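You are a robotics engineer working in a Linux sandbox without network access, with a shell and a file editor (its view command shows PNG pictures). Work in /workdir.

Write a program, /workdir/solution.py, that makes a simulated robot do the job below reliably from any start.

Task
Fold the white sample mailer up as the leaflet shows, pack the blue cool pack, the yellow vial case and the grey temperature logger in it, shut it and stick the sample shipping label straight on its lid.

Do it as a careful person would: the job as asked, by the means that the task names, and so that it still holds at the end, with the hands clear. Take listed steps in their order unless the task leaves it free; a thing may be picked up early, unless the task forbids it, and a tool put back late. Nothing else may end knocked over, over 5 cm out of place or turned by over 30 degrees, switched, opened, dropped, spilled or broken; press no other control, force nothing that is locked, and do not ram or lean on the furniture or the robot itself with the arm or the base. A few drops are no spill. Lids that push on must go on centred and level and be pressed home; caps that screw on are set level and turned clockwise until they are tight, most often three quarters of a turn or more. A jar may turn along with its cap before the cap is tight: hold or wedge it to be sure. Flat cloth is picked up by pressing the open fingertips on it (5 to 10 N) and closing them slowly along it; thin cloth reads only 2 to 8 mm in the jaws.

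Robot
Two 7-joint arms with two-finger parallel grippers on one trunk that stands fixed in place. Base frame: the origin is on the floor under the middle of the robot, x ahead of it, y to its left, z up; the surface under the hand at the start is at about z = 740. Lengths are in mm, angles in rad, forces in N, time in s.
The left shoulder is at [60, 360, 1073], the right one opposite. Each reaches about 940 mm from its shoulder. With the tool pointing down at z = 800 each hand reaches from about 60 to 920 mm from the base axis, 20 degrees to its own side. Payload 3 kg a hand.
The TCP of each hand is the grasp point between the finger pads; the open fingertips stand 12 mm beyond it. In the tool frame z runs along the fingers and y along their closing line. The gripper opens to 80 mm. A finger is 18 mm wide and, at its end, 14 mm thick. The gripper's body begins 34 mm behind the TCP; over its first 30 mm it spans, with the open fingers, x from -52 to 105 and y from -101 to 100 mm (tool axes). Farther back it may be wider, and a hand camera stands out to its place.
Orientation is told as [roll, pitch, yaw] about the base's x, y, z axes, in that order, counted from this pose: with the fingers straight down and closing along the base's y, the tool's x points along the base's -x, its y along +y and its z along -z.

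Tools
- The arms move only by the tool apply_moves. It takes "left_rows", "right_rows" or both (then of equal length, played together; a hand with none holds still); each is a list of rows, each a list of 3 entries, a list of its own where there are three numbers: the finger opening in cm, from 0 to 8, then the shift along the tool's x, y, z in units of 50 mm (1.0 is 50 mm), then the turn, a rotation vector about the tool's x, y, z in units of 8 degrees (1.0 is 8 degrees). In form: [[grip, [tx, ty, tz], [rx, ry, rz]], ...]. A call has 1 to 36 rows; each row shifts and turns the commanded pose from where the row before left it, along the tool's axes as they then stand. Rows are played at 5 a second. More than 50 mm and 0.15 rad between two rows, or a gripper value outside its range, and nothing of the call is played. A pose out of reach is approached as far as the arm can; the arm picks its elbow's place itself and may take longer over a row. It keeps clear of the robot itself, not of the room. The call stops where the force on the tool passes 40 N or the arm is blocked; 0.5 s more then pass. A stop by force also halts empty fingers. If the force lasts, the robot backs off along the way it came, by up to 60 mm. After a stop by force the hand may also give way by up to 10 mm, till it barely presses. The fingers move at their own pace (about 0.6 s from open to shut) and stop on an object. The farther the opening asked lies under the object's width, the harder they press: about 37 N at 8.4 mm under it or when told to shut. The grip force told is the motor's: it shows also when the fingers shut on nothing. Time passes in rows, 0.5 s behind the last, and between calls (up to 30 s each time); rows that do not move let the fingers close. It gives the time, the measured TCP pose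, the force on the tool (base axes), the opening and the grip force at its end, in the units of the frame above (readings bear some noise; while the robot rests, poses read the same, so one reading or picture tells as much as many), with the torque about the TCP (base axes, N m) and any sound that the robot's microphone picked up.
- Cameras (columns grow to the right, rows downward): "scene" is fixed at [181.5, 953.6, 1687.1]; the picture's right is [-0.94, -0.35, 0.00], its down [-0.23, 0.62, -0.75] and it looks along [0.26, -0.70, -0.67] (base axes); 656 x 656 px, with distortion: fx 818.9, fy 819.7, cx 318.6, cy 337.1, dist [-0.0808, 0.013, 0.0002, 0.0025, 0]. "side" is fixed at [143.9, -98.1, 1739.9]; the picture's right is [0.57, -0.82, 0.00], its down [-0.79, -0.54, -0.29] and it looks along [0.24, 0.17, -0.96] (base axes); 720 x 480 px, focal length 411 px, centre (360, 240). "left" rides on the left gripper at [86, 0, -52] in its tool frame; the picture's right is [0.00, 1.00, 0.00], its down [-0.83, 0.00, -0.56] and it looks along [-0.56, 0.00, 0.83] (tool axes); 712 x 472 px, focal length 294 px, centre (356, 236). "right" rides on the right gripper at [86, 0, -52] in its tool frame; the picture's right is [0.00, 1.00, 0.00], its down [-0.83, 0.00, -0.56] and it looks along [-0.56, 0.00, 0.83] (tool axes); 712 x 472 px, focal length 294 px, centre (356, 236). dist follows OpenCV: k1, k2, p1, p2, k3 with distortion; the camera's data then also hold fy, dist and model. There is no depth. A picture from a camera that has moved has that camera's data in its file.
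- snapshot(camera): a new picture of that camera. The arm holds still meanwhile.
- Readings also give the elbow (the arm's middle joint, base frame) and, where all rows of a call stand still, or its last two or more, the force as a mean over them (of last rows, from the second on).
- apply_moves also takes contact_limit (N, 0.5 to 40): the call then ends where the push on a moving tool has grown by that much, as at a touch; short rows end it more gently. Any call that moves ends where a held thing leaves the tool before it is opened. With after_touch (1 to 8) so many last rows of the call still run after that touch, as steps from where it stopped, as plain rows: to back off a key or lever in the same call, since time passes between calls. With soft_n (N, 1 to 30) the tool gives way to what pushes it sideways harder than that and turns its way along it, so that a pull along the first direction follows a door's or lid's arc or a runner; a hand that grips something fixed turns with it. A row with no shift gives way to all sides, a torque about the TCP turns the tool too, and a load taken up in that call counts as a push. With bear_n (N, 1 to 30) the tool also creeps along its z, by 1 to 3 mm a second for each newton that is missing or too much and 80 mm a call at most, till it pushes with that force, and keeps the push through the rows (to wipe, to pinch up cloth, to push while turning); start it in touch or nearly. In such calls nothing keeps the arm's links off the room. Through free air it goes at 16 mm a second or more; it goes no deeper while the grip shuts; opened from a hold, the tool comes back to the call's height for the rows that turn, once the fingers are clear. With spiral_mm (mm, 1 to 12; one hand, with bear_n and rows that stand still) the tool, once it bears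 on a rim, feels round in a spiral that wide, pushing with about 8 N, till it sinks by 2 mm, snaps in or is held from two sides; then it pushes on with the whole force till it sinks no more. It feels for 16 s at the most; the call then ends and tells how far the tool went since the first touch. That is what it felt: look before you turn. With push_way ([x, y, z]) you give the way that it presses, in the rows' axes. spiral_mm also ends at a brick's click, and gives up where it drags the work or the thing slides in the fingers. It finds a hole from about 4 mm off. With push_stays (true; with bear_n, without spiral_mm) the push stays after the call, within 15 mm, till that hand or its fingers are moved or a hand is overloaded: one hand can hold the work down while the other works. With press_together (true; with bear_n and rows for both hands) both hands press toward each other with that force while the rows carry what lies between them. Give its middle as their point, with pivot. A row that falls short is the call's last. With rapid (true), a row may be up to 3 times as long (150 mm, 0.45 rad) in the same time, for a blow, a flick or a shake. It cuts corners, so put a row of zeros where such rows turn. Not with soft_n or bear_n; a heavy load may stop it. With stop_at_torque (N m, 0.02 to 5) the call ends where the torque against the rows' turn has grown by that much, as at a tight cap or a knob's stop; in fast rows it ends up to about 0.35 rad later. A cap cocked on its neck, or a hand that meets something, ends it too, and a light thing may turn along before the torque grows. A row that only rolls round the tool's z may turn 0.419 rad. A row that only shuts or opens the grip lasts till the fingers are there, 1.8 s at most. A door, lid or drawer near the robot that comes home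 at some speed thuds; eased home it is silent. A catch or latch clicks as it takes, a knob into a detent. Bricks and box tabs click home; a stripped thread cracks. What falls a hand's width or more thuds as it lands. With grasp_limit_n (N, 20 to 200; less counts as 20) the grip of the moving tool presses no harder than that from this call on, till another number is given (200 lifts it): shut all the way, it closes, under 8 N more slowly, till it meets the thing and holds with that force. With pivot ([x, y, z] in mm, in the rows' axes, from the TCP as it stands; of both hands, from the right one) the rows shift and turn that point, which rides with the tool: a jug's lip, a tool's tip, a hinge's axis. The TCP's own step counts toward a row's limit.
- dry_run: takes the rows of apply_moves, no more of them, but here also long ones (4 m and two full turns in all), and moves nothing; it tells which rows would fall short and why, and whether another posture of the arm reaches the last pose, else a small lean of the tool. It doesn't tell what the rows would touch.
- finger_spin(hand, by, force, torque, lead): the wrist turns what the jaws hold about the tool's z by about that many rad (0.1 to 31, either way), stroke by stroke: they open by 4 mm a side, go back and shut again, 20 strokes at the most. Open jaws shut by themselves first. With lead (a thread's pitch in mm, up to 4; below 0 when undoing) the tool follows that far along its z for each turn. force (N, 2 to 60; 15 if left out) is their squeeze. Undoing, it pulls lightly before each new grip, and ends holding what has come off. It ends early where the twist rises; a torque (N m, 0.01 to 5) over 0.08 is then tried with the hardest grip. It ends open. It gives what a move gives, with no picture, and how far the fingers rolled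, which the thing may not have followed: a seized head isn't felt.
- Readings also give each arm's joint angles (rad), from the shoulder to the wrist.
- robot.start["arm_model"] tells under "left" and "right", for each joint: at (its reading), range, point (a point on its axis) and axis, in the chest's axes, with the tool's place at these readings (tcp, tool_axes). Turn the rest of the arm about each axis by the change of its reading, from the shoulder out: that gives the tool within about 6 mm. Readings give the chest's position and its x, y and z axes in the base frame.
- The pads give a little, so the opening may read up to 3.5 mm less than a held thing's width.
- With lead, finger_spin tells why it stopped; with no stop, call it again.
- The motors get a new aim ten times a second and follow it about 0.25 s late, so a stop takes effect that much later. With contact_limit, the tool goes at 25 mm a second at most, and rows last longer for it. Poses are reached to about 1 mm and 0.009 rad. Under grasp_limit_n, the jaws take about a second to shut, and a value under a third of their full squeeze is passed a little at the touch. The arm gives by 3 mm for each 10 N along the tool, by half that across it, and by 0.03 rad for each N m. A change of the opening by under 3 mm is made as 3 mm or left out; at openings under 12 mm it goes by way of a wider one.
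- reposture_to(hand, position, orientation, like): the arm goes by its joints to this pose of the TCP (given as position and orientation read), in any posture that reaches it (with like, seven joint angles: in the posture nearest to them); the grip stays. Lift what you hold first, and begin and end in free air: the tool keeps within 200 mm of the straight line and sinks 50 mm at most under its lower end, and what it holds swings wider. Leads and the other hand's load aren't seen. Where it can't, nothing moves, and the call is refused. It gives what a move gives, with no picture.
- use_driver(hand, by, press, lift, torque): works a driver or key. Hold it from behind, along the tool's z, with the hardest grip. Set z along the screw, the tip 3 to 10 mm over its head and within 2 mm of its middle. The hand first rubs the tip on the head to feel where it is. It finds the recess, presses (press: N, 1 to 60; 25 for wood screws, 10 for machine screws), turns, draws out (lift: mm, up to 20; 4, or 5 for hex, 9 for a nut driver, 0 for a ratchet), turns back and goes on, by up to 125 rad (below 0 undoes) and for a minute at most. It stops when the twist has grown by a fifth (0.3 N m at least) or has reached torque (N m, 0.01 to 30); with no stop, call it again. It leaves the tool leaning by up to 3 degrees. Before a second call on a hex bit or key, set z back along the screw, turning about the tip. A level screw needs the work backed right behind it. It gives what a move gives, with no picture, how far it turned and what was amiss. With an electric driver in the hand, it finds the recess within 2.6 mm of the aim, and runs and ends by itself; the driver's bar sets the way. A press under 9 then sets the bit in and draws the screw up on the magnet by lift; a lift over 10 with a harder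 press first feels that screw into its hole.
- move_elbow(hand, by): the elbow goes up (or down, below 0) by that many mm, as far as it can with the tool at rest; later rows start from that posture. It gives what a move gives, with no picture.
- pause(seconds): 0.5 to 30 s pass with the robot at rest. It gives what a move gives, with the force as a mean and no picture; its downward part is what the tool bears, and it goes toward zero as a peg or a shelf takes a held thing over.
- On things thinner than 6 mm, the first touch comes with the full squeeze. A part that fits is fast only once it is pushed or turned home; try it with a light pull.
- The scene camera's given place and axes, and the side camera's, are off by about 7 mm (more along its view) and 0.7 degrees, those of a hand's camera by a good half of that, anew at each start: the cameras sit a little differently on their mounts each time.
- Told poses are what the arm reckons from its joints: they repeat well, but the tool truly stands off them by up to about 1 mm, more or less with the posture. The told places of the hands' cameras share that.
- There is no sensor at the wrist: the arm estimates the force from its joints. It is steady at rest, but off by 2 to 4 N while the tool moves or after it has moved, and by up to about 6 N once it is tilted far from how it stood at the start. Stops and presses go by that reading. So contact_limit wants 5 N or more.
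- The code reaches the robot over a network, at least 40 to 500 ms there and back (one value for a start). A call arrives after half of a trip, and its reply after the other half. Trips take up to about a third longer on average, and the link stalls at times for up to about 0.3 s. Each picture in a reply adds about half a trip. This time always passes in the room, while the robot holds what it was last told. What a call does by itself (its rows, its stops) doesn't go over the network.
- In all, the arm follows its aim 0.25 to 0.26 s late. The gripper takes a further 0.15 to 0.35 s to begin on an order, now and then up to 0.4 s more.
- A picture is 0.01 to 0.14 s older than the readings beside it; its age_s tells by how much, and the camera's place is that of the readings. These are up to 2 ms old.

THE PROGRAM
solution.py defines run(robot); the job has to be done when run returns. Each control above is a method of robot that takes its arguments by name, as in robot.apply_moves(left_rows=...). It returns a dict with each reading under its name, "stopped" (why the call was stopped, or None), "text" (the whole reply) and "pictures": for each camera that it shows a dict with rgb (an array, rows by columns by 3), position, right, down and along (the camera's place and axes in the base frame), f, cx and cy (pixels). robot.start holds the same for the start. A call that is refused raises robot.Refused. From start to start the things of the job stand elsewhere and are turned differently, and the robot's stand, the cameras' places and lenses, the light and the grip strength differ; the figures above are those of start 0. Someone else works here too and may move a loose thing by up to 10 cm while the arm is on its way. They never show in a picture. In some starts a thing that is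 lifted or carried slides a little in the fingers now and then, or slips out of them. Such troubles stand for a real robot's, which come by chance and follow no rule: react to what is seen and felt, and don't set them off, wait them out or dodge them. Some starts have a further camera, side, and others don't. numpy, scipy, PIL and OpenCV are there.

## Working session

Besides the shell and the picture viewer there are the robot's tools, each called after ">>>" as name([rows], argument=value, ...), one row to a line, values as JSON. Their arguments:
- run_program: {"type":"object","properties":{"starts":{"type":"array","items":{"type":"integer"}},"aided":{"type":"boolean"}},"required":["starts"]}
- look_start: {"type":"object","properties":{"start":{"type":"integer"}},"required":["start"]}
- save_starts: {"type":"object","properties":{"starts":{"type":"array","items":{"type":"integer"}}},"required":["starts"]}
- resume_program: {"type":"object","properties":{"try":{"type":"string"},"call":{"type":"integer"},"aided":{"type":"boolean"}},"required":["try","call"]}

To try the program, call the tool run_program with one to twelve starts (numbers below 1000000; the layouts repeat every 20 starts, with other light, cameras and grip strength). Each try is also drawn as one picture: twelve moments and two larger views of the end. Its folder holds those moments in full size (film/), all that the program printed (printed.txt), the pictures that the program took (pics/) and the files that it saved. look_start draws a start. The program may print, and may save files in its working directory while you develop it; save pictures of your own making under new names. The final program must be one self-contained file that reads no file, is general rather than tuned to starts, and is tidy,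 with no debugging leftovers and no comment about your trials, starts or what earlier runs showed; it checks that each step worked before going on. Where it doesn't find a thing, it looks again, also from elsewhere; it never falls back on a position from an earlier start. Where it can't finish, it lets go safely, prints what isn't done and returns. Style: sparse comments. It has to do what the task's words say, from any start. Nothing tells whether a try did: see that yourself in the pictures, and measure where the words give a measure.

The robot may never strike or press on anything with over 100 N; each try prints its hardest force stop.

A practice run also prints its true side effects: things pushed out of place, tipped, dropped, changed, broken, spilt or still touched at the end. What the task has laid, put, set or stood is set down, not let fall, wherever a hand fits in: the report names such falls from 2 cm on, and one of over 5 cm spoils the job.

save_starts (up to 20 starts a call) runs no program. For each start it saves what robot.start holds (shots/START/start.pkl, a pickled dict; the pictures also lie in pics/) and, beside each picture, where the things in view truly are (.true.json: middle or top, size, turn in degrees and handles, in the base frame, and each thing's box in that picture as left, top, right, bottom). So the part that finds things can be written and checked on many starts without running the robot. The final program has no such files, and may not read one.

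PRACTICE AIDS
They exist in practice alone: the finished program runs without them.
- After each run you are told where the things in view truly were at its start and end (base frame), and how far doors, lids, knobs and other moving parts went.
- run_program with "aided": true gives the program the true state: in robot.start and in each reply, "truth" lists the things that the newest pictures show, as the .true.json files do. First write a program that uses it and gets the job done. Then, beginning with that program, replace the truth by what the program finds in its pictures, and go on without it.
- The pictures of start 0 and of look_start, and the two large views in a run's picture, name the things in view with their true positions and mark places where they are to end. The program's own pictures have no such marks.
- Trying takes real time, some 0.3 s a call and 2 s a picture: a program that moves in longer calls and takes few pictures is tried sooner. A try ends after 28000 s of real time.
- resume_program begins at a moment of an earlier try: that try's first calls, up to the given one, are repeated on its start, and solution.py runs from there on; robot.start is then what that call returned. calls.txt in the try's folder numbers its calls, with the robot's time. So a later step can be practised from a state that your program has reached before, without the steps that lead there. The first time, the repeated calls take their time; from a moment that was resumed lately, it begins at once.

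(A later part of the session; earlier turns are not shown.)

>>> run_program(starts=[222,225,227,228,230,232,233,235,236,238,239,240])

```text
start 222: the program ran to its end; ended at 1248 s after 528 calls; force stops 0; side effects: none; picture: runs/109_start222/film.png
truly, at the start (base frame, mm): white sample mailer middle [470.0, 38.0, 741.0], turned -108.0 degrees; blue cool pack middle [681.0, 200.0, 748.0], turned -9.0 degrees; white sample mailer inside top [473.0, 36.0, 743.0], turned -108.0 degrees; yellow vial case middle [581.0, 330.0, 749.0], turned -15.0 degrees; grey temperature logger middle [475.0, -452.0, 748.0], turned -126.0 degrees; sample shipping label middle [591.0, -346.0, 815.0], turned -115.0 degrees; white sample mailer left inner wall middle [526.0, 215.0, 741.0], turned to 0.0 degrees (shut 90.0, open 0.0); label feeder middle [630.0, -364.0, 777.0], turned -115.0 degrees; white sample mailer left wall top middle [517.0, 185.0, 741.0], turned to 0.0 degrees (shut 90.0, open 0.0); white sample mailer left outer wall middle [507.0, 154.0, 741.0], turned to -0.0 degrees (shut 90.0, open 0.0); white sample mailer left back ear middle [585.0, 121.0, 741.0], turned to 0.0 degrees (shut 90.0, open 0.0); white sample mailer left front ear middle [424.0, 173.0, 741.0], turned to -0.0 degrees (shut 90.0, open 0.0); white sample mailer left lid wing middle [663.0, 84.0, 741.0], turned to 0.0 degrees (shut 90.0, open 0.0); white sample mailer right lid wing middle [600.0, -113.0, 741.0], turned to 0.0 degrees (shut 90.0, open 0.0); white sample mailer right back ear middle [515.0, -97.0, 741.0], turned to 0.0 degrees (shut 90.0, open 0.0); white sample mailer back wall middle [551.0, 11.0, 741.0], turned to -0.0 degrees (shut 90.0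, open 0.0)
truly, at the end (base frame, mm): white sample mailer middle [506.0, 27.0, 741.0], turned -89.0 degrees; blue cool pack middle [507.0, 69.0, 751.0], turned 1.0 degrees; white sample mailer inside top [510.0, 27.0, 743.0], turned -89.0 degrees; yellow vial case middle [507.0, -21.0, 752.0], turned 3.0 degrees; grey temperature logger middle [505.0, 24.0, 751.0], turned -178.0 degrees; sample shipping label middle [509.0, 6.0, 799.0], turned -89.0 degrees; white sample mailer left wall top middle [503.0, 117.0, 800.0], turned to 89.4 degrees (shut 90.0, open 0.0); white sample mailer right wall top middle [508.0, -63.0, 800.0], turned to 88.3 degrees (shut 90.0, open 0.0); white sample mailer left lid wing middle [504.0, 105.0, 776.0], turned to 100.3 degrees (shut 90.0, open 0.0); white sample mailer left outer wall middle [503.0, 121.0, 771.0], turned to 89.5 degrees (shut 90.0, open 0.0); white sample mailer left front ear middle [472.0, 116.0, 769.0], turned to 89.5 degrees (shut 90.0, open 0.0); white sample mailer right lid wing middle [508.0, -53.0, 776.0], turned to 95.3 degrees (shut 90.0, open 0.0); white sample mailer left inner wall middle [503.0, 114.0, 771.0], turned to 89.9 degrees (shut 90.0, open 0.0); white sample mailer right outer wall middle [508.0, -66.0, 771.0], turned to 89.5 degrees (shut 90.0, open 0.0); white sample mailer right front ear middle [476.0, -64.0, 769.0], turned to 89.5 degrees (shut 90.0, open 0.0); white sample mailer right inner wall middle [508.0, -59.0, 771.0], turned to 91.0 degrees (shut 90.0, open 0.0)
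truly, parts that move: white sample mailer left inner wall turns from 90 (shut) to 0 (open) degrees: 0 at the start, 0 to 109.3 on the way, 89.9 at the end; white sample mailer left wall top turns from 90 (shut) to 0 (open) degrees: 0 at the start, 0 to 98.8 on the way, 89.4 at the end; white sample mailer left outer wall turns from 90 (shut) to 0 (open) degrees: -0 at the start, -0 to 90.4 on the way, 89.5 at the end; white sample mailer left back ear turns from 90 (shut) to 0 (open) degrees: 0 at the start, -2.2 to 146.5 on the way, 89.5 at the end; white sample mailer left front ear turns from 90 (shut) to 0 (open) degrees: -0 at the start, -0 to 144.5 on the way, 89.5 at the end; white sample mailer left lid wing turns from 90 (shut) to 0 (open) degrees: 0 at the start, 0 to 172 on the way, 100.3 at the end; white sample mailer right lid wing turns from 90 (shut) to 0 (open) degrees: 0 at the start, -3 to 160.3 on the way, 95.3 at the end; white sample mailer right back ear turns from 90 (shut) to 0 (open) degrees: 0 at the start, -2.2 to 145.1 on the way, 89.5 at the end
The mailer is folded, packed, shut and labelled.

start 225: the program ran to its end; ended at 1256 s after 548 calls; force stops 0; side effects: none; picture: runs/109_start225/film.png
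truly, at the start (base frame, mm): white sample mailer middle [409.0, -113.0, 741.0], turned -84.0 degrees; blue cool pack middle [373.0, 233.0, 748.0], turned -92.0 degrees; white sample mailer inside top [413.0, -113.0, 743.0], turned -84.0 degrees; yellow vial case middle [599.0, 146.0, 749.0], turned 143.0 degrees; grey temperature logger middle [414.0, -431.0, 748.0], turned 45.0 degrees; sample shipping label middle [504.0, -383.0, 815.0], turned -67.0 degrees; label feeder middle [544.0, -367.0, 777.0], turned -67.0 degrees; white sample mailer left lid wing middle [567.0, 8.0, 741.0], turned to 0.0 degrees (shut 90.0, open 0.0); white sample mailer left back ear middle [480.0, 10.0, 741.0], turned to 0.0 degrees (shut 90.0, open 0.0); white sample mailer right inner wall middle [429.0, -299.0, 741.0], turned to 0.0 degrees (shut 90.0, open 0.0); white sample mailer right wall top middle [425.0, -267.0, 741.0], turned to 0.0 degrees (shut 90.0, open 0.0); white sample mailer right outer wall middle [422.0, -235.0, 741.0], turned to -0.0 degrees (shut 90.0, open 0.0); white sample mailer right back ear middle [505.0, -218.0, 741.0], turned to 0.0 degrees (shut 90.0, open 0.0); white sample mailer left inner wall middle [388.0, 72.0, 741.0], turned to 0.0 degrees (shut 90.0, open 0.0); white sample mailer left wall top middle [392.0, 41.0, 741.0], turned to 0.0 degrees (shut 90.0, open 0.0); white sample mailer right front ear middle [337.0, -237.0, 741.0], turned to -0.0 degrees (shut 90.0, open 0.0)
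truly, at the end (base frame, mm): white sample mailer middle [552.0, 91.0, 741.0], turned -89.0 degrees; blue cool pack middle [554.0, 135.0, 751.0], turned -1.0 degrees; white sample mailer inside top [556.0, 91.0, 743.0], turned -89.0 degrees; yellow vial case middle [550.0, 42.0, 752.0], turned -178.0 degrees; grey temperature logger middle [550.0, 86.0, 751.0], turned 0.0 degrees; sample shipping label middle [552.0, 71.0, 799.0], turned -89.0 degrees; white sample mailer left wall top middle [552.0, 181.0, 799.0], turned to 93.7 degrees (shut 90.0, open 0.0); white sample mailer right wall top middle [553.0, 1.0, 800.0], turned to 90.3 degrees (shut 90.0, open 0.0); white sample mailer left lid wing middle [552.0, 169.0, 776.0], turned to 100.6 degrees (shut 90.0, open 0.0); white sample mailer left outer wall middle [551.0, 185.0, 771.0], turned to 89.5 degrees (shut 90.0, open 0.0); white sample mailer left front ear middle [520.0, 181.0, 769.0], turned to 89.5 degrees (shut 90.0, open 0.0); white sample mailer left inner wall middle [552.0, 178.0, 771.0], turned to 85.6 degrees (shut 90.0, open 0.0); white sample mailer right lid wing middle [554.0, 11.0, 776.0], turned to 95.4 degrees (shut 90.0, open 0.0); white sample mailer right outer wall middle [553.0, -2.0, 771.0], turned to 89.5 degrees (shut 90.0, open 0.0); white sample mailer right front ear middle [522.0, 1.0, 769.0], turned to 89.5 degrees (shut 90.0, open 0.0); white sample mailer right inner wall middle [553.0, 5.0, 771.0], turned to 89.0 degrees (shut 90.0, open 0.0)
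truly, parts that move: white sample mailer left lid wing turns from 90 (shut) to 0 (open) degrees: 0 at the start, 0 to 172 on the way, 100.6 at the end; white sample mailer left back ear turns from 90 (shut) to 0 (open) degrees: 0 at the start, -1.8 to 144.4 on the way, 89.5 at the end; white sample mailer right inner wall turns from 90 (shut) to 0 (open) degrees: 0 at the start, 0 to 107.5 on the way, 89 at the end; white sample mailer right wall top turns from 90 (shut) to 0 (open) degrees: 0 at the start, -0.2 to 98.5 on the way, 90.3 at the end; white sample mailer right outer wall turns from 90 (shut) to 0 (open) degrees: -0 at the start, -0 to 90.4 on the way, 89.5 at the end; white sample mailer right back ear turns from 90 (shut) to 0 (open) degrees: 0 at the start, -1.8 to 136.3 on the way, 89.5 at the end; white sample mailer left inner wall turns from 90 (shut) to 0 (open) degrees: 0 at the start, 0 to 110.1 on the way, 85.6 at the end; white sample mailer left wall top turns from 90 (shut) to 0 (open) degrees: 0 at the start, 0 to 99 on the way, 93.7 at the end
The mailer is folded, packed, shut and labelled.

start 227: the program ran to its end; ended at 1240 s after 603 calls; force stops 0; side effects: none; picture: runs/109_start227/film.png
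truly, at the start (base frame, mm): white sample mailer middle [423.0, -65.0, 741.0], turned -65.0 degrees; blue cool pack middle [331.0, 261.0, 748.0], turned 144.0 degrees; white sample mailer inside top [427.0, -63.0, 743.0], turned -65.0 degrees; yellow vial case middle [623.0, 226.0, 749.0], turned -119.0 degrees; grey temperature logger middle [459.0, -360.0, 748.0], turned 134.0 degrees; sample shipping label middle [585.0, -297.0, 815.0], turned -121.0 degrees; label feeder middle [622.0, -319.0, 777.0], turned -121.0 degrees; white sample mailer right inner wall middle [503.0, -233.0, 741.0], turned to 0.0 degrees (shut 90.0, open 0.0); white sample mailer right wall top middle [490.0, -205.0, 741.0], turned to 0.0 degrees (shut 90.0, open 0.0); white sample mailer right outer wall middle [476.0, -176.0, 741.0], turned to -0.0 degrees (shut 90.0, open 0.0); white sample mailer right back ear middle [549.0, -132.0, 741.0], turned to 0.0 degrees (shut 90.0, open 0.0); white sample mailer right front ear middle [397.0, -205.0, 741.0], turned to -0.0 degrees (shut 90.0, open 0.0); mailer leaflet middle [794.0, -6.0, 873.0], turned -91.0 degrees; white sample mailer left lid wing middle [533.0, 101.0, 741.0], turned to 0.0 degrees (shut 90.0, open 0.0); white sample mailer tuck flap middle [649.0, 42.0, 741.0], turned to -0.0 degrees (shut 90.0, open 0.0); white sample mailer right lid wing middle [622.0, -85.0, 741.0], turned to 0.0 degrees (shut 90.0, open 0.0)
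truly, at the end (base frame, mm): white sample mailer middle [481.0, 75.0, 741.0], turned -91.0 degrees; blue cool pack middle [478.0, 117.0, 751.0], turned 179.0 degrees; white sample mailer inside top [485.0, 74.0, 743.0], turned -91.0 degrees; yellow vial case middle [479.0, 26.0, 752.0], turned -1.0 degrees; grey temperature logger middle [478.0, 72.0, 751.0], turned 179.0 degrees; sample shipping label middle [480.0, 55.0, 799.0], turned -91.0 degrees; white sample mailer left wall top middle [483.0, 165.0, 800.0], turned to 90.0 degrees (shut 90.0, open 0.0); white sample mailer right wall top middle [480.0, -16.0, 800.0], turned to 90.3 degrees (shut 90.0, open 0.0); white sample mailer left lid wing middle [483.0, 153.0, 776.0], turned to 100.4 degrees (shut 90.0, open 0.0); white sample mailer right lid wing middle [481.0, -7.0, 776.0], turned to 90.0 degrees (shut 90.0, open 0.0); white sample mailer left outer wall middle [483.0, 168.0, 771.0], turned to 89.5 degrees (shut 90.0, open 0.0); white sample mailer left front ear middle [451.0, 165.0, 769.0], turned to 89.5 degrees (shut 90.0, open 0.0); white sample mailer right outer wall middle [480.0, -19.0, 771.0], turned to 89.5 degrees (shut 90.0, open 0.0); white sample mailer left inner wall middle [482.0, 161.0, 771.0], turned to 89.3 degrees (shut 90.0, open 0.0); white sample mailer right front ear middle [448.0, -15.0, 769.0], turned to 89.5 degrees (shut 90.0, open 0.0); white sample mailer right inner wall middle [480.0, -12.0, 771.0], turned to 89.0 degrees (shut 90.0, open 0.0)
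truly, parts that move: white sample mailer right inner wall turns from 90 (shut) to 0 (open) degrees: 0 at the start, 0 to 107.8 on the way, 89 at the end; white sample mailer right wall top turns from 90 (shut) to 0 (open) degrees: 0 at the start, -0.2 to 93.6 on the way, 90.3 at the end; white sample mailer right outer wall turns from 90 (shut) to 0 (open) degrees: -0 at the start, -0 to 90.5 on the way, 89.5 at the end; white sample mailer right back ear turns from 90 (shut) to 0 (open) degrees: 0 at the start, -1.7 to 134.7 on the way, 89.5 at the end; white sample mailer right front ear turns from 90 (shut) to 0 (open) degrees: -0 at the start, -0.6 to 148.5 on the way, 89.5 at the end; white sample mailer left lid wing turns from 90 (shut) to 0 (open) degrees: 0 at the start, 0 to 172 on the way, 100.4 at the end; white sample mailer tuck flap turns from 90 (shut) to 0 (open) degrees: -0 at the start, -0 to 110.9 on the way, 88 at the end; white sample mailer right lid wing turns from 90 (shut) to 0 (open) degrees: 0 at the start, -3.1 to 156.1 on the way, 90 at the end
packing the cool pack: the fingers missed the cool pack
The mailer is folded, packed, shut and labelled.

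start 228: the program ran to its end; ended at 1201 s after 569 calls; force stops 1, the hardest at 40 N; side effects: none; picture: runs/109_start228/film.png
truly, at the start (base frame, mm): white sample mailer middle [559.0, -40.0, 741.0], turned -116.0 degrees; blue cool pack middle [605.0, 255.0, 748.0], turned 138.0 degrees; white sample mailer inside top [563.0, -41.0, 743.0], turned -116.0 degrees; yellow vial case middle [743.0, 270.0, 749.0], turned -115.0 degrees; grey temperature logger middle [578.0, -400.0, 748.0], turned -96.0 degrees; sample shipping label middle [683.0, -377.0, 815.0], turned -75.0 degrees; white sample mailer left inner wall middle [640.0, 129.0, 741.0], turned to 0.0 degrees (shut 90.0, open 0.0); white sample mailer left wall top middle [626.0, 100.0, 741.0], turned to 0.0 degrees (shut 90.0, open 0.0); white sample mailer left outer wall middle [612.0, 71.0, 741.0], turned to -0.0 degrees (shut 90.0, open 0.0); white sample mailer left front ear middle [533.0, 100.0, 741.0], turned to -0.0 degrees (shut 90.0, open 0.0); white sample mailer left back ear middle [685.0, 28.0, 741.0], turned to 0.0 degrees (shut 90.0, open 0.0); label feeder middle [724.0, -366.0, 777.0], turned -75.0 degrees; white sample mailer left lid wing middle [757.0, -20.0, 741.0], turned to 0.0 degrees (shut 90.0, open 0.0); white sample mailer right back ear middle [586.0, -180.0, 741.0], turned to 0.0 degrees (shut 90.0, open 0.0); white sample mailer right inner wall middle [479.0, -208.0, 741.0], turned to 0.0 degrees (shut 90.0, open 0.0); white sample mailer right lid wing middle [668.0, -206.0, 741.0], turned to 0.0 degrees (shut 90.0, open 0.0)
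truly, at the end (base frame, mm): white sample mailer middle [501.0, 0.0, 741.0], turned -84.0 degrees; blue cool pack middle [492.0, 42.0, 751.0], turned -175.0 degrees; white sample mailer inside top [505.0, 0.0, 743.0], turned -84.0 degrees; yellow vial case middle [502.0, -52.0, 752.0], turned 5.0 degrees; grey temperature logger middle [499.0, -3.0, 751.0], turned -174.0 degrees; sample shipping label middle [506.0, -23.0, 799.0], turned -84.0 degrees; white sample mailer left wall top middle [491.0, 89.0, 800.0], turned to 89.4 degrees (shut 90.0, open 0.0); white sample mailer right wall top middle [510.0, -90.0, 800.0], turned to 89.2 degrees (shut 90.0, open 0.0); white sample mailer left lid wing middle [493.0, 78.0, 776.0], turned to 100.1 degrees (shut 90.0, open 0.0); white sample mailer left outer wall middle [491.0, 93.0, 771.0], turned to 89.5 degrees (shut 90.0, open 0.0); white sample mailer left front ear middle [460.0, 86.0, 769.0], turned to 89.5 degrees (shut 90.0, open 0.0); white sample mailer right lid wing middle [510.0, -81.0, 776.0], turned to 92.1 degrees (shut 90.0, open 0.0); white sample mailer left inner wall middle [492.0, 86.0, 771.0], turned to 89.9 degrees (shut 90.0, open 0.0); white sample mailer right outer wall middle [510.0, -93.0, 771.0], turned to 89.5 degrees (shut 90.0, open 0.0); white sample mailer right front ear middle [478.0, -93.0, 769.0], turned to 89.5 degrees (shut 90.0, open 0.0); white sample mailer right inner wall middle [510.0, -86.0, 771.0], turned to 90.1 degrees (shut 90.0, open 0.0)
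truly, parts that move: white sample mailer left inner wall turns from 90 (shut) to 0 (open) degrees: 0 at the start, 0 to 109.1 on the way, 89.9 at the end; white sample mailer left wall top turns from 90 (shut) to 0 (open) degrees: 0 at the start, 0 to 98.5 on the way, 89.4 at the end; white sample mailer left outer wall turns from 90 (shut) to 0 (open) degrees: -0 at the start, -0 to 90.4 on the way, 89.5 at the end; white sample mailer left front ear turns from 90 (shut) to 0 (open) degrees: -0 at the start, -0.5 to 146.2 on the way, 89.5 at the end; white sample mailer left back ear turns from 90 (shut) to 0 (open) degrees: 0 at the start, -2.1 to 144.9 on the way, 89.5 at the end; white sample mailer left lid wing turns from 90 (shut) to 0 (open) degrees: 0 at the start, 0 to 172 on the way, 100.1 at the end; white sample mailer right back ear turns from 90 (shut) to 0 (open) degrees: 0 at the start, -2.1 to 135.6 on the way, 89.5 at the end; white sample mailer right inner wall turns from 90 (shut) to 0 (open) degrees: 0 at the start, 0 to 110.6 on the way, 90.1 at the end
folding the right wing: stopped in row 1 (left hand): the force on the tool passed its limit at 40 N (the readings are from after the stop); the commanded pose is now the measured one
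The mailer is folded, packed, shut and labelled.

start 230: the program ran to its end; ended at 1155 s after 550 calls; force stops 0; side effects: none; picture: runs/109_start230/film.png
truly, at the start (base frame, mm): white sample mailer middle [484.0, -28.0, 741.0], turned -63.0 degrees; blue cool pack middle [489.0, 347.0, 748.0], turned 166.0 degrees; white sample mailer inside top [487.0, -26.0, 743.0], turned -63.0 degrees; yellow vial case middle [658.0, 286.0, 749.0], turned -74.0 degrees; grey temperature logger middle [479.0, -288.0, 748.0], turned -115.0 degrees; sample shipping label middle [661.0, -286.0, 815.0], turned -67.0 degrees; label feeder middle [701.0, -269.0, 777.0], turned -67.0 degrees; white sample mailer left lid wing middle [589.0, 141.0, 741.0], turned to 0.0 degrees (shut 90.0, open 0.0); white sample mailer right inner wall middle [568.0, -194.0, 741.0], turned to 0.0 degrees (shut 90.0, open 0.0); white sample mailer right wall top middle [554.0, -166.0, 741.0], turned to 0.0 degrees (shut 90.0, open 0.0); white sample mailer left back ear middle [507.0, 113.0, 741.0], turned to 0.0 degrees (shut 90.0, open 0.0); white sample mailer right back ear middle [611.0, -92.0, 741.0], turned to 0.0 degrees (shut 90.0, open 0.0); white sample mailer right outer wall middle [539.0, -137.0, 741.0], turned to -0.0 degrees (shut 90.0, open 0.0); white sample mailer tuck flap middle [707.0, 85.0, 741.0], turned to -0.0 degrees (shut 90.0, open 0.0); white sample mailer lid middle [635.0, 49.0, 741.0], turned to -0.0 degrees (shut 90.0, open 0.0); white sample mailer right lid wing middle [683.0, -43.0, 741.0], turned to 0.0 degrees (shut 90.0, open 0.0)
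truly, at the end (base frame, mm): white sample mailer middle [556.0, 116.0, 741.0], turned -89.0 degrees; blue cool pack middle [552.0, 159.0, 751.0], turned 180.0 degrees; white sample mailer inside top [560.0, 116.0, 743.0], turned -89.0 degrees; grey temperature logger middle [554.0, 112.0, 751.0], turned -179.0 degrees; sample shipping label middle [560.0, 96.0, 799.0], turned -89.0 degrees; white sample mailer left wall top middle [555.0, 206.0, 800.0], turned to 89.9 degrees (shut 90.0, open 0.0); white sample mailer right wall top middle [557.0, 26.0, 799.0], turned to 90.8 degrees (shut 90.0, open 0.0); white sample mailer left lid wing middle [556.0, 194.0, 776.0], turned to 100.1 degrees (shut 90.0, open 0.0); white sample mailer right lid wing middle [558.0, 35.0, 776.0], turned to 92.4 degrees (shut 90.0, open 0.0); white sample mailer left outer wall middle [555.0, 210.0, 771.0], turned to 89.5 degrees (shut 90.0, open 0.0); white sample mailer left front ear middle [523.0, 206.0, 769.0], turned to 89.5 degrees (shut 90.0, open 0.0); white sample mailer right outer wall middle [557.0, 23.0, 771.0], turned to 89.5 degrees (shut 90.0, open 0.0); white sample mailer left inner wall middle [555.0, 203.0, 771.0], turned to 89.4 degrees (shut 90.0, open 0.0); white sample mailer right front ear middle [525.0, 26.0, 769.0], turned to 89.5 degrees (shut 90.0, open 0.0); white sample mailer right inner wall middle [557.0, 30.0, 771.0], turned to 88.5 degrees (shut 90.0, open 0.0); white sample mailer left back ear middle [586.0, 207.0, 769.0], turned to 89.5 degrees (shut 90.0, open 0.0)
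truly, parts that move: white sample mailer left lid wing turns from 90 (shut) to 0 (open) degrees: 0 at the start, 0 to 172 on the way, 100.1 at the end; white sample mailer right inner wall turns from 90 (shut) to 0 (open) degrees: 0 at the start, 0 to 108.6 on the way, 88.5 at the end; white sample mailer right wall top turns from 90 (shut) to 0 (open) degrees: 0 at the start, -0.3 to 98.7 on the way, 90.8 at the end; white sample mailer left back ear turns from 90 (shut) to 0 (open) degrees: 0 at the start, -1.6 to 145.3 on the way, 89.5 at the end; white sample mailer right back ear turns from 90 (shut) to 0 (open) degrees: 0 at the start, -1.6 to 135.3 on the way, 89.5 at the end; white sample mailer right outer wall turns from 90 (shut) to 0 (open) degrees: -0 at the start, -0 to 90.4 on the way, 89.5 at the end; white sample mailer tuck flap turns from 90 (shut) to 0 (open) degrees: -0 at the start, -0 to 112.5 on the way, 88 at the end; white sample mailer lid turns from 90 (shut) to 0 (open) degrees: -0 at the start, -1.6 to 91.5 on the way, 91.5 at the end
The mailer is folded, packed, shut and labelled.

start 232: the program ran to its end; ended at 1254 s after 553 calls; force stops 0; side effects: none; picture: runs/109_start232/film.png
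truly, at the start (base frame, mm): white sample mailer middle [388.0, -9.0, 741.0], turned -87.0 degrees; blue cool pack middle [393.0, 365.0, 748.0], turned -131.0 degrees; white sample mailer inside top [392.0, -9.0, 743.0], turned -87.0 degrees; yellow vial case middle [517.0, 300.0, 749.0], turned 43.0 degrees; grey temperature logger middle [356.0, -286.0, 748.0], turned -37.0 degrees; sample shipping label middle [507.0, -257.0, 815.0], turned -81.0 degrees; label feeder middle [549.0, -250.0, 777.0], turned -81.0 degrees; white sample mailer right lid wing middle [563.0, -104.0, 741.0], turned to 0.0 degrees (shut 90.0, open 0.0); white sample mailer right back ear middle [478.0, -119.0, 741.0], turned to 0.0 degrees (shut 90.0, open 0.0); white sample mailer right inner wall middle [397.0, -195.0, 741.0], turned to 0.0 degrees (shut 90.0, open 0.0); white sample mailer right wall top middle [396.0, -164.0, 741.0], turned to 0.0 degrees (shut 90.0, open 0.0); white sample mailer right outer wall middle [394.0, -131.0, 741.0], turned to -0.0 degrees (shut 90.0, open 0.0); white sample mailer lid middle [557.0, -1.0, 741.0], turned to -0.0 degrees (shut 90.0, open 0.0); white sample mailer back wall middle [474.0, -5.0, 741.0], turned to -0.0 degrees (shut 90.0, open 0.0); white sample mailer tuck flap middle [637.0, 3.0, 741.0], turned to -0.0 degrees (shut 90.0, open 0.0); mailer leaflet middle [791.0, 142.0, 873.0], turned -92.0 degrees
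truly, at the end (base frame, mm): white sample mailer middle [479.0, 185.0, 741.0], turned -93.0 degrees; blue cool pack middle [479.0, 230.0, 751.0], turned 177.0 degrees; white sample mailer inside top [483.0, 184.0, 743.0], turned -93.0 degrees; yellow vial case middle [474.0, 138.0, 752.0], turned -2.0 degrees; grey temperature logger middle [477.0, 183.0, 751.0], turned -3.0 degrees; sample shipping label middle [478.0, 166.0, 799.0], turned -94.0 degrees; white sample mailer left wall top middle [484.0, 275.0, 799.0], turned to 90.7 degrees (shut 90.0, open 0.0); white sample mailer right wall top middle [474.0, 94.0, 800.0], turned to 89.8 degrees (shut 90.0, open 0.0); white sample mailer left lid wing middle [484.0, 263.0, 776.0], turned to 100.1 degrees (shut 90.0, open 0.0); white sample mailer left outer wall middle [484.0, 278.0, 771.0], turned to 89.5 degrees (shut 90.0, open 0.0); white sample mailer left front ear middle [452.0, 276.0, 769.0], turned to 89.5 degrees (shut 90.0, open 0.0); white sample mailer right lid wing middle [475.0, 104.0, 776.0], turned to 94.4 degrees (shut 90.0, open 0.0); white sample mailer left inner wall middle [483.0, 271.0, 771.0], turned to 88.6 degrees (shut 90.0, open 0.0); white sample mailer right outer wall middle [473.0, 91.0, 771.0], turned to 89.5 degrees (shut 90.0, open 0.0); white sample mailer right front ear middle [442.0, 96.0, 769.0], turned to 89.5 degrees (shut 90.0, open 0.0); white sample mailer right inner wall middle [474.0, 98.0, 771.0], turned to 89.4 degrees (shut 90.0, open 0.0)
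truly, parts that move: white sample mailer right lid wing turns from 90 (shut) to 0 (open) degrees: 0 at the start, -0.2 to 163.7 on the way, 94.4 at the end; white sample mailer right back ear turns from 90 (shut) to 0 (open) degrees: 0 at the start, -1.6 to 146.3 on the way, 89.5 at the end; white sample mailer right inner wall turns from 90 (shut) to 0 (open) degrees: 0 at the start, 0 to 109.2 on the way, 89.4 at the end; white sample mailer right wall top turns from 90 (shut) to 0 (open) degrees: 0 at the start, -0.2 to 98.5 on the way, 89.8 at the end; white sample mailer right outer wall turns from 90 (shut) to 0 (open) degrees: -0 at the start, -0 to 90.4 on the way, 89.5 at the end; white sample mailer lid turns from 90 (shut) to 0 (open) degrees: -0 at the start, -1.7 to 91.5 on the way, 91.5 at the end; white sample mailer back wall turns from 90 (shut) to 0 (open) degrees: -0 at the start, -0 to 91.3 on the way, 90.9 at the end; white sample mailer tuck flap turns from 90 (shut) to 0 (open) degrees: -0 at the start, -0 to 114.7 on the way, 88 at the end
The mailer is folded, packed, shut and labelled.

start 233: the program ran to its end; ended at 1221 s after 566 calls; force stops 0; side effects: none; picture: runs/109_start233/film.png
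truly, at the start (base frame, mm): white sample mailer middle [505.0, -28.0, 741.0], turned -120.0 degrees; blue cool pack middle [530.0, 316.0, 748.0], turned 46.0 degrees; white sample mailer inside top [508.0, -30.0, 743.0], turned -120.0 degrees; yellow vial case middle [452.0, 208.0, 749.0], turned -48.0 degrees; grey temperature logger middle [471.0, -446.0, 748.0], turned -97.0 degrees; sample shipping label middle [635.0, -350.0, 815.0], turned -67.0 degrees; white sample mailer left inner wall middle [598.0, 134.0, 741.0], turned to 0.0 degrees (shut 90.0, open 0.0); white sample mailer left wall top middle [582.0, 106.0, 741.0], turned to 0.0 degrees (shut 90.0, open 0.0); label feeder middle [674.0, -333.0, 777.0], turned -67.0 degrees; white sample mailer left outer wall middle [566.0, 78.0, 741.0], turned to -0.0 degrees (shut 90.0, open 0.0); white sample mailer left back ear middle [635.0, 30.0, 741.0], turned to 0.0 degrees (shut 90.0, open 0.0); white sample mailer left front ear middle [489.0, 113.0, 741.0], turned to -0.0 degrees (shut 90.0, open 0.0); mailer leaflet middle [922.0, 78.0, 873.0], turned -87.0 degrees; white sample mailer left lid wing middle [704.0, -23.0, 741.0], turned to 0.0 degrees (shut 90.0, open 0.0); white sample mailer right lid wing middle [601.0, -203.0, 741.0], turned to 0.0 degrees (shut 90.0, open 0.0); white sample mailer right back ear middle [521.0, -170.0, 741.0], turned to 0.0 degrees (shut 90.0, open 0.0)
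truly, at the end (base frame, mm): white sample mailer middle [532.0, 51.0, 741.0], turned -90.0 degrees; blue cool pack middle [532.0, 95.0, 751.0], turned -1.0 degrees; white sample mailer inside top [536.0, 51.0, 743.0], turned -90.0 degrees; yellow vial case middle [530.0, 3.0, 752.0], turned 0.0 degrees; grey temperature logger middle [531.0, 47.0, 751.0], turned 180.0 degrees; sample shipping label middle [533.0, 31.0, 799.0], turned -89.0 degrees; white sample mailer left wall top middle [531.0, 141.0, 799.0], turned to 90.7 degrees (shut 90.0, open 0.0); white sample mailer right wall top middle [532.0, -39.0, 800.0], turned to 88.9 degrees (shut 90.0, open 0.0); white sample mailer left lid wing middle [532.0, 129.0, 776.0], turned to 99.6 degrees (shut 90.0, open 0.0); white sample mailer left outer wall middle [531.0, 144.0, 771.0], turned to 89.5 degrees (shut 90.0, open 0.0); white sample mailer right lid wing middle [533.0, -30.0, 776.0], turned to 93.3 degrees (shut 90.0, open 0.0); white sample mailer left front ear middle [499.0, 141.0, 769.0], turned to 89.5 degrees (shut 90.0, open 0.0); white sample mailer left inner wall middle [531.0, 137.0, 771.0], turned to 88.6 degrees (shut 90.0, open 0.0); white sample mailer right outer wall middle [532.0, -43.0, 771.0], turned to 89.5 degrees (shut 90.0, open 0.0); white sample mailer right front ear middle [500.0, -39.0, 769.0], turned to 89.5 degrees (shut 90.0, open 0.0); white sample mailer right inner wall middle [532.0, -36.0, 771.0], turned to 90.4 degrees (shut 90.0, open 0.0)
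truly, parts that move: white sample mailer left inner wall turns from 90 (shut) to 0 (open) degrees: 0 at the start, 0 to 109.9 on the way, 88.6 at the end; white sample mailer left wall top turns from 90 (shut) to 0 (open) degrees: 0 at the start, 0 to 98.9 on the way, 90.7 at the end; white sample mailer left outer wall turns from 90 (shut) to 0 (open) degrees: -0 at the start, -0 to 90.4 on the way, 89.5 at the end; white sample mailer left back ear turns from 90 (shut) to 0 (open) degrees: 0 at the start, -1.8 to 143.3 on the way, 89.5 at the end; white sample mailer left front ear turns from 90 (shut) to 0 (open) degrees: -0 at the start, -0.3 to 147.2 on the way, 89.5 at the end; white sample mailer left lid wing turns from 90 (shut) to 0 (open) degrees: 0 at the start, 0 to 172 on the way, 99.6 at the end; white sample mailer right lid wing turns from 90 (shut) to 0 (open) degrees: 0 at the start, -0.5 to 162.5 on the way, 93.3 at the end; white sample mailer right back ear turns from 90 (shut) to 0 (open) degrees: 0 at the start, -1.8 to 145.6 on the way, 89.5 at the end
packing the cool pack: stopped in row 7 (left hand): the force on the tool changed by as much as was asked; the commanded pose now lies on the row's line, as far along as the tool got
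The mailer is folded, packed, shut and labelled.

start 235: the program ran to its end; ended at 1220 s after 610 calls; force stops 0; side effects: none; picture: runs/109_start235/film.png
truly, at the start (base frame, mm): white sample mailer middle [542.0, -58.0, 741.0], turned -105.0 degrees; blue cool pack middle [492.0, 252.0, 748.0], turned -171.0 degrees; white sample mailer inside top [546.0, -59.0, 743.0], turned -105.0 degrees; yellow vial case middle [753.0, 144.0, 749.0], turned 7.0 degrees; grey temperature logger middle [512.0, -347.0, 748.0], turned 4.0 degrees; sample shipping label middle [775.0, -297.0, 815.0], turned -116.0 degrees; white sample mailer left front ear middle [490.0, 74.0, 741.0], turned to -0.0 degrees (shut 90.0, open 0.0); white sample mailer left inner wall middle [590.0, 122.0, 741.0], turned to 0.0 degrees (shut 90.0, open 0.0); white sample mailer left wall top middle [582.0, 91.0, 741.0], turned to 0.0 degrees (shut 90.0, open 0.0); white sample mailer left outer wall middle [574.0, 60.0, 741.0], turned to -0.0 degrees (shut 90.0, open 0.0); white sample mailer right inner wall middle [494.0, -239.0, 741.0], turned to 0.0 degrees (shut 90.0, open 0.0); white sample mailer left back ear middle [653.0, 31.0, 741.0], turned to 0.0 degrees (shut 90.0, open 0.0); white sample mailer front wall middle [460.0, -37.0, 741.0], turned to 0.0 degrees (shut 90.0, open 0.0); white sample mailer right wall top middle [502.0, -208.0, 741.0], turned to 0.0 degrees (shut 90.0, open 0.0); white sample mailer right outer wall middle [511.0, -177.0, 741.0], turned to -0.0 degrees (shut 90.0, open 0.0); white sample mailer right back ear middle [594.0, -191.0, 741.0], turned to 0.0 degrees (shut 90.0, open 0.0)
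truly, at the end (base frame, mm): white sample mailer middle [497.0, -27.0, 741.0], turned -88.0 degrees; white sample mailer inside top [501.0, -26.0, 743.0], turned -88.0 degrees; yellow vial case middle [496.0, -73.0, 752.0], turned 3.0 degrees; grey temperature logger middle [494.0, -29.0, 751.0], turned 2.0 degrees; sample shipping label middle [494.0, -43.0, 799.0], turned -88.0 degrees; white sample mailer right wall top middle [500.0, -117.0, 800.0], turned to 89.0 degrees (shut 90.0, open 0.0); white sample mailer left wall top middle [493.0, 64.0, 799.0], turned to 90.7 degrees (shut 90.0, open 0.0); white sample mailer right lid wing middle [500.0, -106.0, 776.0], turned to 95.7 degrees (shut 90.0, open 0.0); white sample mailer left lid wing middle [494.0, 52.0, 776.0], turned to 99.9 degrees (shut 90.0, open 0.0); white sample mailer left outer wall middle [493.0, 67.0, 771.0], turned to 89.5 degrees (shut 90.0, open 0.0); white sample mailer right outer wall middle [500.0, -120.0, 771.0], turned to 89.5 degrees (shut 90.0, open 0.0); white sample mailer left front ear middle [461.0, 62.0, 769.0], turned to 89.5 degrees (shut 90.0, open 0.0); white sample mailer right front ear middle [468.0, -118.0, 769.0], turned to 89.5 degrees (shut 90.0, open 0.0); white sample mailer right inner wall middle [500.0, -113.0, 771.0], turned to 90.3 degrees (shut 90.0, open 0.0); white sample mailer left inner wall middle [493.0, 60.0, 771.0], turned to 88.6 degrees (shut 90.0, open 0.0); white sample mailer left back ear middle [524.0, 65.0, 769.0], turned to 89.5 degrees (shut 90.0, open 0.0)
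truly, parts that move: white sample mailer left front ear turns from 90 (shut) to 0 (open) degrees: -0 at the start, -0 to 144.4 on the way, 89.5 at the end; white sample mailer left inner wall turns from 90 (shut) to 0 (open) degrees: 0 at the start, 0 to 110.9 on the way, 88.6 at the end; white sample mailer left wall top turns from 90 (shut) to 0 (open) degrees: 0 at the start, 0 to 98.3 on the way, 90.7 at the end; white sample mailer left outer wall turns from 90 (shut) to 0 (open) degrees: -0 at the start, -0 to 90.4 on the way, 89.5 at the end; white sample mailer right inner wall turns from 90 (shut) to 0 (open) degrees: 0 at the start, 0 to 104.5 on the way, 90.3 at the end; white sample mailer left back ear turns from 90 (shut) to 0 (open) degrees: 0 at the start, -1.8 to 143.7 on the way, 89.5 at the end; white sample mailer front wall turns from 90 (shut) to 0 (open) degrees: 0 at the start, 0 to 128.4 on the way, 89.4 at the end; white sample mailer right wall top turns from 90 (shut) to 0 (open) degrees: 0 at the start, -0.2 to 98.6 on the way, 89 at the end
clearing the bench: the load slipped out of the fingers
packing the cool pack: the fingers missed the cool pack
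The mailer is folded, packed, shut and labelled.

start 236: the program ran to its end; ended at 1390 s after 590 calls; force stops 1, the hardest at 40 N; side effects: none; picture: runs/109_start236/film.png
truly, at the start (base frame, mm): white sample mailer middle [650.0, -53.0, 741.0], turned 125.0 degrees; blue cool pack middle [537.0, 243.0, 748.0], turned 101.0 degrees; white sample mailer inside top [647.0, -55.0, 743.0], turned 125.0 degrees; yellow vial case middle [817.0, 65.0, 749.0], turned -72.0 degrees; grey temperature logger middle [517.0, -356.0, 748.0], turned -107.0 degrees; sample shipping label middle [654.0, -437.0, 815.0], turned -64.0 degrees; white sample mailer right front ear middle [654.0, 89.0, 741.0], turned to -0.0 degrees (shut 90.0, open 0.0); white sample mailer right inner wall middle [544.0, 100.0, 741.0], turned to 0.0 degrees (shut 90.0, open 0.0); white sample mailer right wall top middle [562.0, 74.0, 741.0], turned to 0.0 degrees (shut 90.0, open 0.0); white sample mailer right outer wall middle [581.0, 48.0, 741.0], turned to -0.0 degrees (shut 90.0, open 0.0); white sample mailer tuck flap middle [445.0, -195.0, 741.0], turned to -0.0 degrees (shut 90.0, open 0.0); white sample mailer left lid wing middle [569.0, -235.0, 741.0], turned to 0.0 degrees (shut 90.0, open 0.0); white sample mailer lid middle [511.0, -150.0, 741.0], turned to -0.0 degrees (shut 90.0, open 0.0); white sample mailer front wall middle [720.0, -4.0, 741.0], turned to 0.0 degrees (shut 90.0, open 0.0); white sample mailer right back ear middle [516.0, -7.0, 741.0], turned to 0.0 degrees (shut 90.0, open 0.0); white sample mailer left back ear middle [647.0, -195.0, 741.0], turned to 0.0 degrees (shut 90.0, open 0.0)
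truly, at the end (base frame, mm): white sample mailer middle [489.0, -25.0, 741.0], turned -92.0 degrees; blue cool pack middle [489.0, 18.0, 751.0], turned 177.0 degrees; white sample mailer inside top [493.0, -25.0, 743.0], turned -92.0 degrees; grey temperature logger middle [488.0, -26.0, 751.0], turned 177.0 degrees; sample shipping label middle [488.0, -44.0, 799.0], turned -92.0 degrees; white sample mailer right wall top middle [486.0, -115.0, 800.0], turned to 89.4 degrees (shut 90.0, open 0.0); white sample mailer left wall top middle [493.0, 65.0, 800.0], turned to 90.2 degrees (shut 90.0, open 0.0); white sample mailer right lid wing middle [487.0, -105.0, 776.0], turned to 95.5 degrees (shut 90.0, open 0.0); white sample mailer left lid wing middle [493.0, 53.0, 776.0], turned to 100.3 degrees (shut 90.0, open 0.0); white sample mailer right outer wall middle [486.0, -118.0, 771.0], turned to 89.5 degrees (shut 90.0, open 0.0); white sample mailer left outer wall middle [493.0, 69.0, 771.0], turned to 89.5 degrees (shut 90.0, open 0.0); white sample mailer left front ear middle [461.0, 66.0, 769.0], turned to 89.5 degrees (shut 90.0, open 0.0); white sample mailer right inner wall middle [487.0, -111.0, 771.0], turned to 89.9 degrees (shut 90.0, open 0.0); white sample mailer left inner wall middle [492.0, 61.0, 771.0], turned to 89.1 degrees (shut 90.0, open 0.0); white sample mailer right back ear middle [518.0, -116.0, 769.0], turned to 89.5 degrees (shut 90.0, open 0.0); white sample mailer left back ear middle [524.0, 64.0, 769.0], turned to 89.5 degrees (shut 90.0, open 0.0)
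truly, parts that move: white sample mailer right front ear turns from 90 (shut) to 0 (open) degrees: -0 at the start, -0 to 145.1 on the way, 89.5 at the end; white sample mailer right inner wall turns from 90 (shut) to 0 (open) degrees: 0 at the start, 0 to 110.2 on the way, 89.9 at the end; white sample mailer right wall top turns from 90 (shut) to 0 (open) degrees: 0 at the start, -0.2 to 98.5 on the way, 89.4 at the end; white sample mailer right outer wall turns from 90 (shut) to 0 (open) degrees: -0 at the start, -0 to 90.4 on the way, 89.5 at the end; white sample mailer tuck flap turns from 90 (shut) to 0 (open) degrees: -0 at the start, -0 to 115.9 on the way, 88 at the end; white sample mailer left lid wing turns from 90 (shut) to 0 (open) degrees: 0 at the start, 0 to 172 on the way, 100.3 at the end; white sample mailer lid turns from 90 (shut) to 0 (open) degrees: -0 at the start, -2.1 to 91.5 on the way, 91.5 at the end; white sample mailer front wall turns from 90 (shut) to 0 (open) degrees: 0 at the start, 0 to 131.8 on the way, 89.4 at the end
pressing the label down: stopped in row 7 (right hand): the force on the tool passed its limit at 40 N (the readings are from after the stop); the commanded pose is now the measured one
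The mailer is folded, packed, shut and labelled.

start 238: the program ran to its end; ended at 1290 s after 568 calls; force stops 0; side effects: none; picture: runs/109_start238/film.png
truly, at the start (base frame, mm): white sample mailer middle [536.0, 30.0, 741.0], turned -65.0 degrees; blue cool pack middle [498.0, 329.0, 748.0], turned -137.0 degrees; white sample mailer inside top [540.0, 32.0, 743.0], turned -65.0 degrees; yellow vial case middle [685.0, 307.0, 749.0], turned 175.0 degrees; grey temperature logger middle [555.0, -250.0, 748.0], turned -26.0 degrees; sample shipping label middle [671.0, -290.0, 815.0], turned -65.0 degrees; label feeder middle [710.0, -272.0, 777.0], turned -65.0 degrees; white sample mailer left wall top middle [470.0, 171.0, 741.0], turned to 0.0 degrees (shut 90.0, open 0.0); white sample mailer left inner wall middle [457.0, 199.0, 741.0], turned to 0.0 degrees (shut 90.0, open 0.0); white sample mailer left back ear middle [563.0, 170.0, 741.0], turned to 0.0 degrees (shut 90.0, open 0.0); white sample mailer right inner wall middle [615.0, -139.0, 741.0], turned to 0.0 degrees (shut 90.0, open 0.0); white sample mailer left outer wall middle [484.0, 141.0, 741.0], turned to -0.0 degrees (shut 90.0, open 0.0); white sample mailer right wall top middle [602.0, -110.0, 741.0], turned to 0.0 degrees (shut 90.0, open 0.0); white sample mailer right outer wall middle [588.0, -80.0, 741.0], turned to -0.0 degrees (shut 90.0, open 0.0); white sample mailer left lid wing middle [646.0, 196.0, 741.0], turned to 0.0 degrees (shut 90.0, open 0.0); white sample mailer right back ear middle [661.0, -38.0, 741.0], turned to 0.0 degrees (shut 90.0, open 0.0)
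truly, at the end (base frame, mm): white sample mailer middle [553.0, 112.0, 741.0], turned -91.0 degrees; blue cool pack middle [551.0, 154.0, 751.0], turned 178.0 degrees; white sample mailer inside top [557.0, 112.0, 743.0], turned -91.0 degrees; yellow vial case middle [551.0, 68.0, 752.0], turned 179.0 degrees; grey temperature logger middle [551.0, 110.0, 751.0], turned -2.0 degrees; sample shipping label middle [556.0, 91.0, 799.0], turned -92.0 degrees; white sample mailer left wall top middle [556.0, 203.0, 799.0], turned to 90.5 degrees (shut 90.0, open 0.0); white sample mailer right wall top middle [551.0, 22.0, 800.0], turned to 89.2 degrees (shut 90.0, open 0.0); white sample mailer left lid wing middle [556.0, 190.0, 776.0], turned to 100.7 degrees (shut 90.0, open 0.0); white sample mailer left outer wall middle [556.0, 206.0, 771.0], turned to 89.5 degrees (shut 90.0, open 0.0); white sample mailer left front ear middle [524.0, 203.0, 769.0], turned to 89.5 degrees (shut 90.0, open 0.0); white sample mailer right lid wing middle [552.0, 32.0, 776.0], turned to 95.4 degrees (shut 90.0, open 0.0); white sample mailer left inner wall middle [555.0, 199.0, 771.0], turned to 88.8 degrees (shut 90.0, open 0.0); white sample mailer right outer wall middle [551.0, 19.0, 771.0], turned to 89.5 degrees (shut 90.0, open 0.0); white sample mailer right front ear middle [520.0, 23.0, 769.0], turned to 89.5 degrees (shut 90.0, open 0.0); white sample mailer right inner wall middle [552.0, 26.0, 771.0], turned to 90.1 degrees (shut 90.0, open 0.0)
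truly, parts that move: white sample mailer left wall top turns from 90 (shut) to 0 (open) degrees: 0 at the start, 0 to 98.7 on the way, 90.5 at the end; white sample mailer left inner wall turns from 90 (shut) to 0 (open) degrees: 0 at the start, 0 to 111.6 on the way, 88.8 at the end; white sample mailer left back ear turns from 90 (shut) to 0 (open) degrees: 0 at the start, -1.7 to 145.3 on the way, 89.5 at the end; white sample mailer right inner wall turns from 90 (shut) to 0 (open) degrees: 0 at the start, 0 to 110 on the way, 90.1 at the end; white sample mailer left outer wall turns from 90 (shut) to 0 (open) degrees: -0 at the start, -0 to 90.4 on the way, 89.5 at the end; white sample mailer right wall top turns from 90 (shut) to 0 (open) degrees: 0 at the start, -0.2 to 99.4 on the way, 89.2 at the end; white sample mailer right outer wall turns from 90 (shut) to 0 (open) degrees: -0 at the start, -0 to 90.5 on the way, 89.5 at the end; white sample mailer left lid wing turns from 90 (shut) to 0 (open) degrees: 0 at the start, 0 to 172 on the way, 100.7 at the end
The mailer is folded, packed, shut and labelled.

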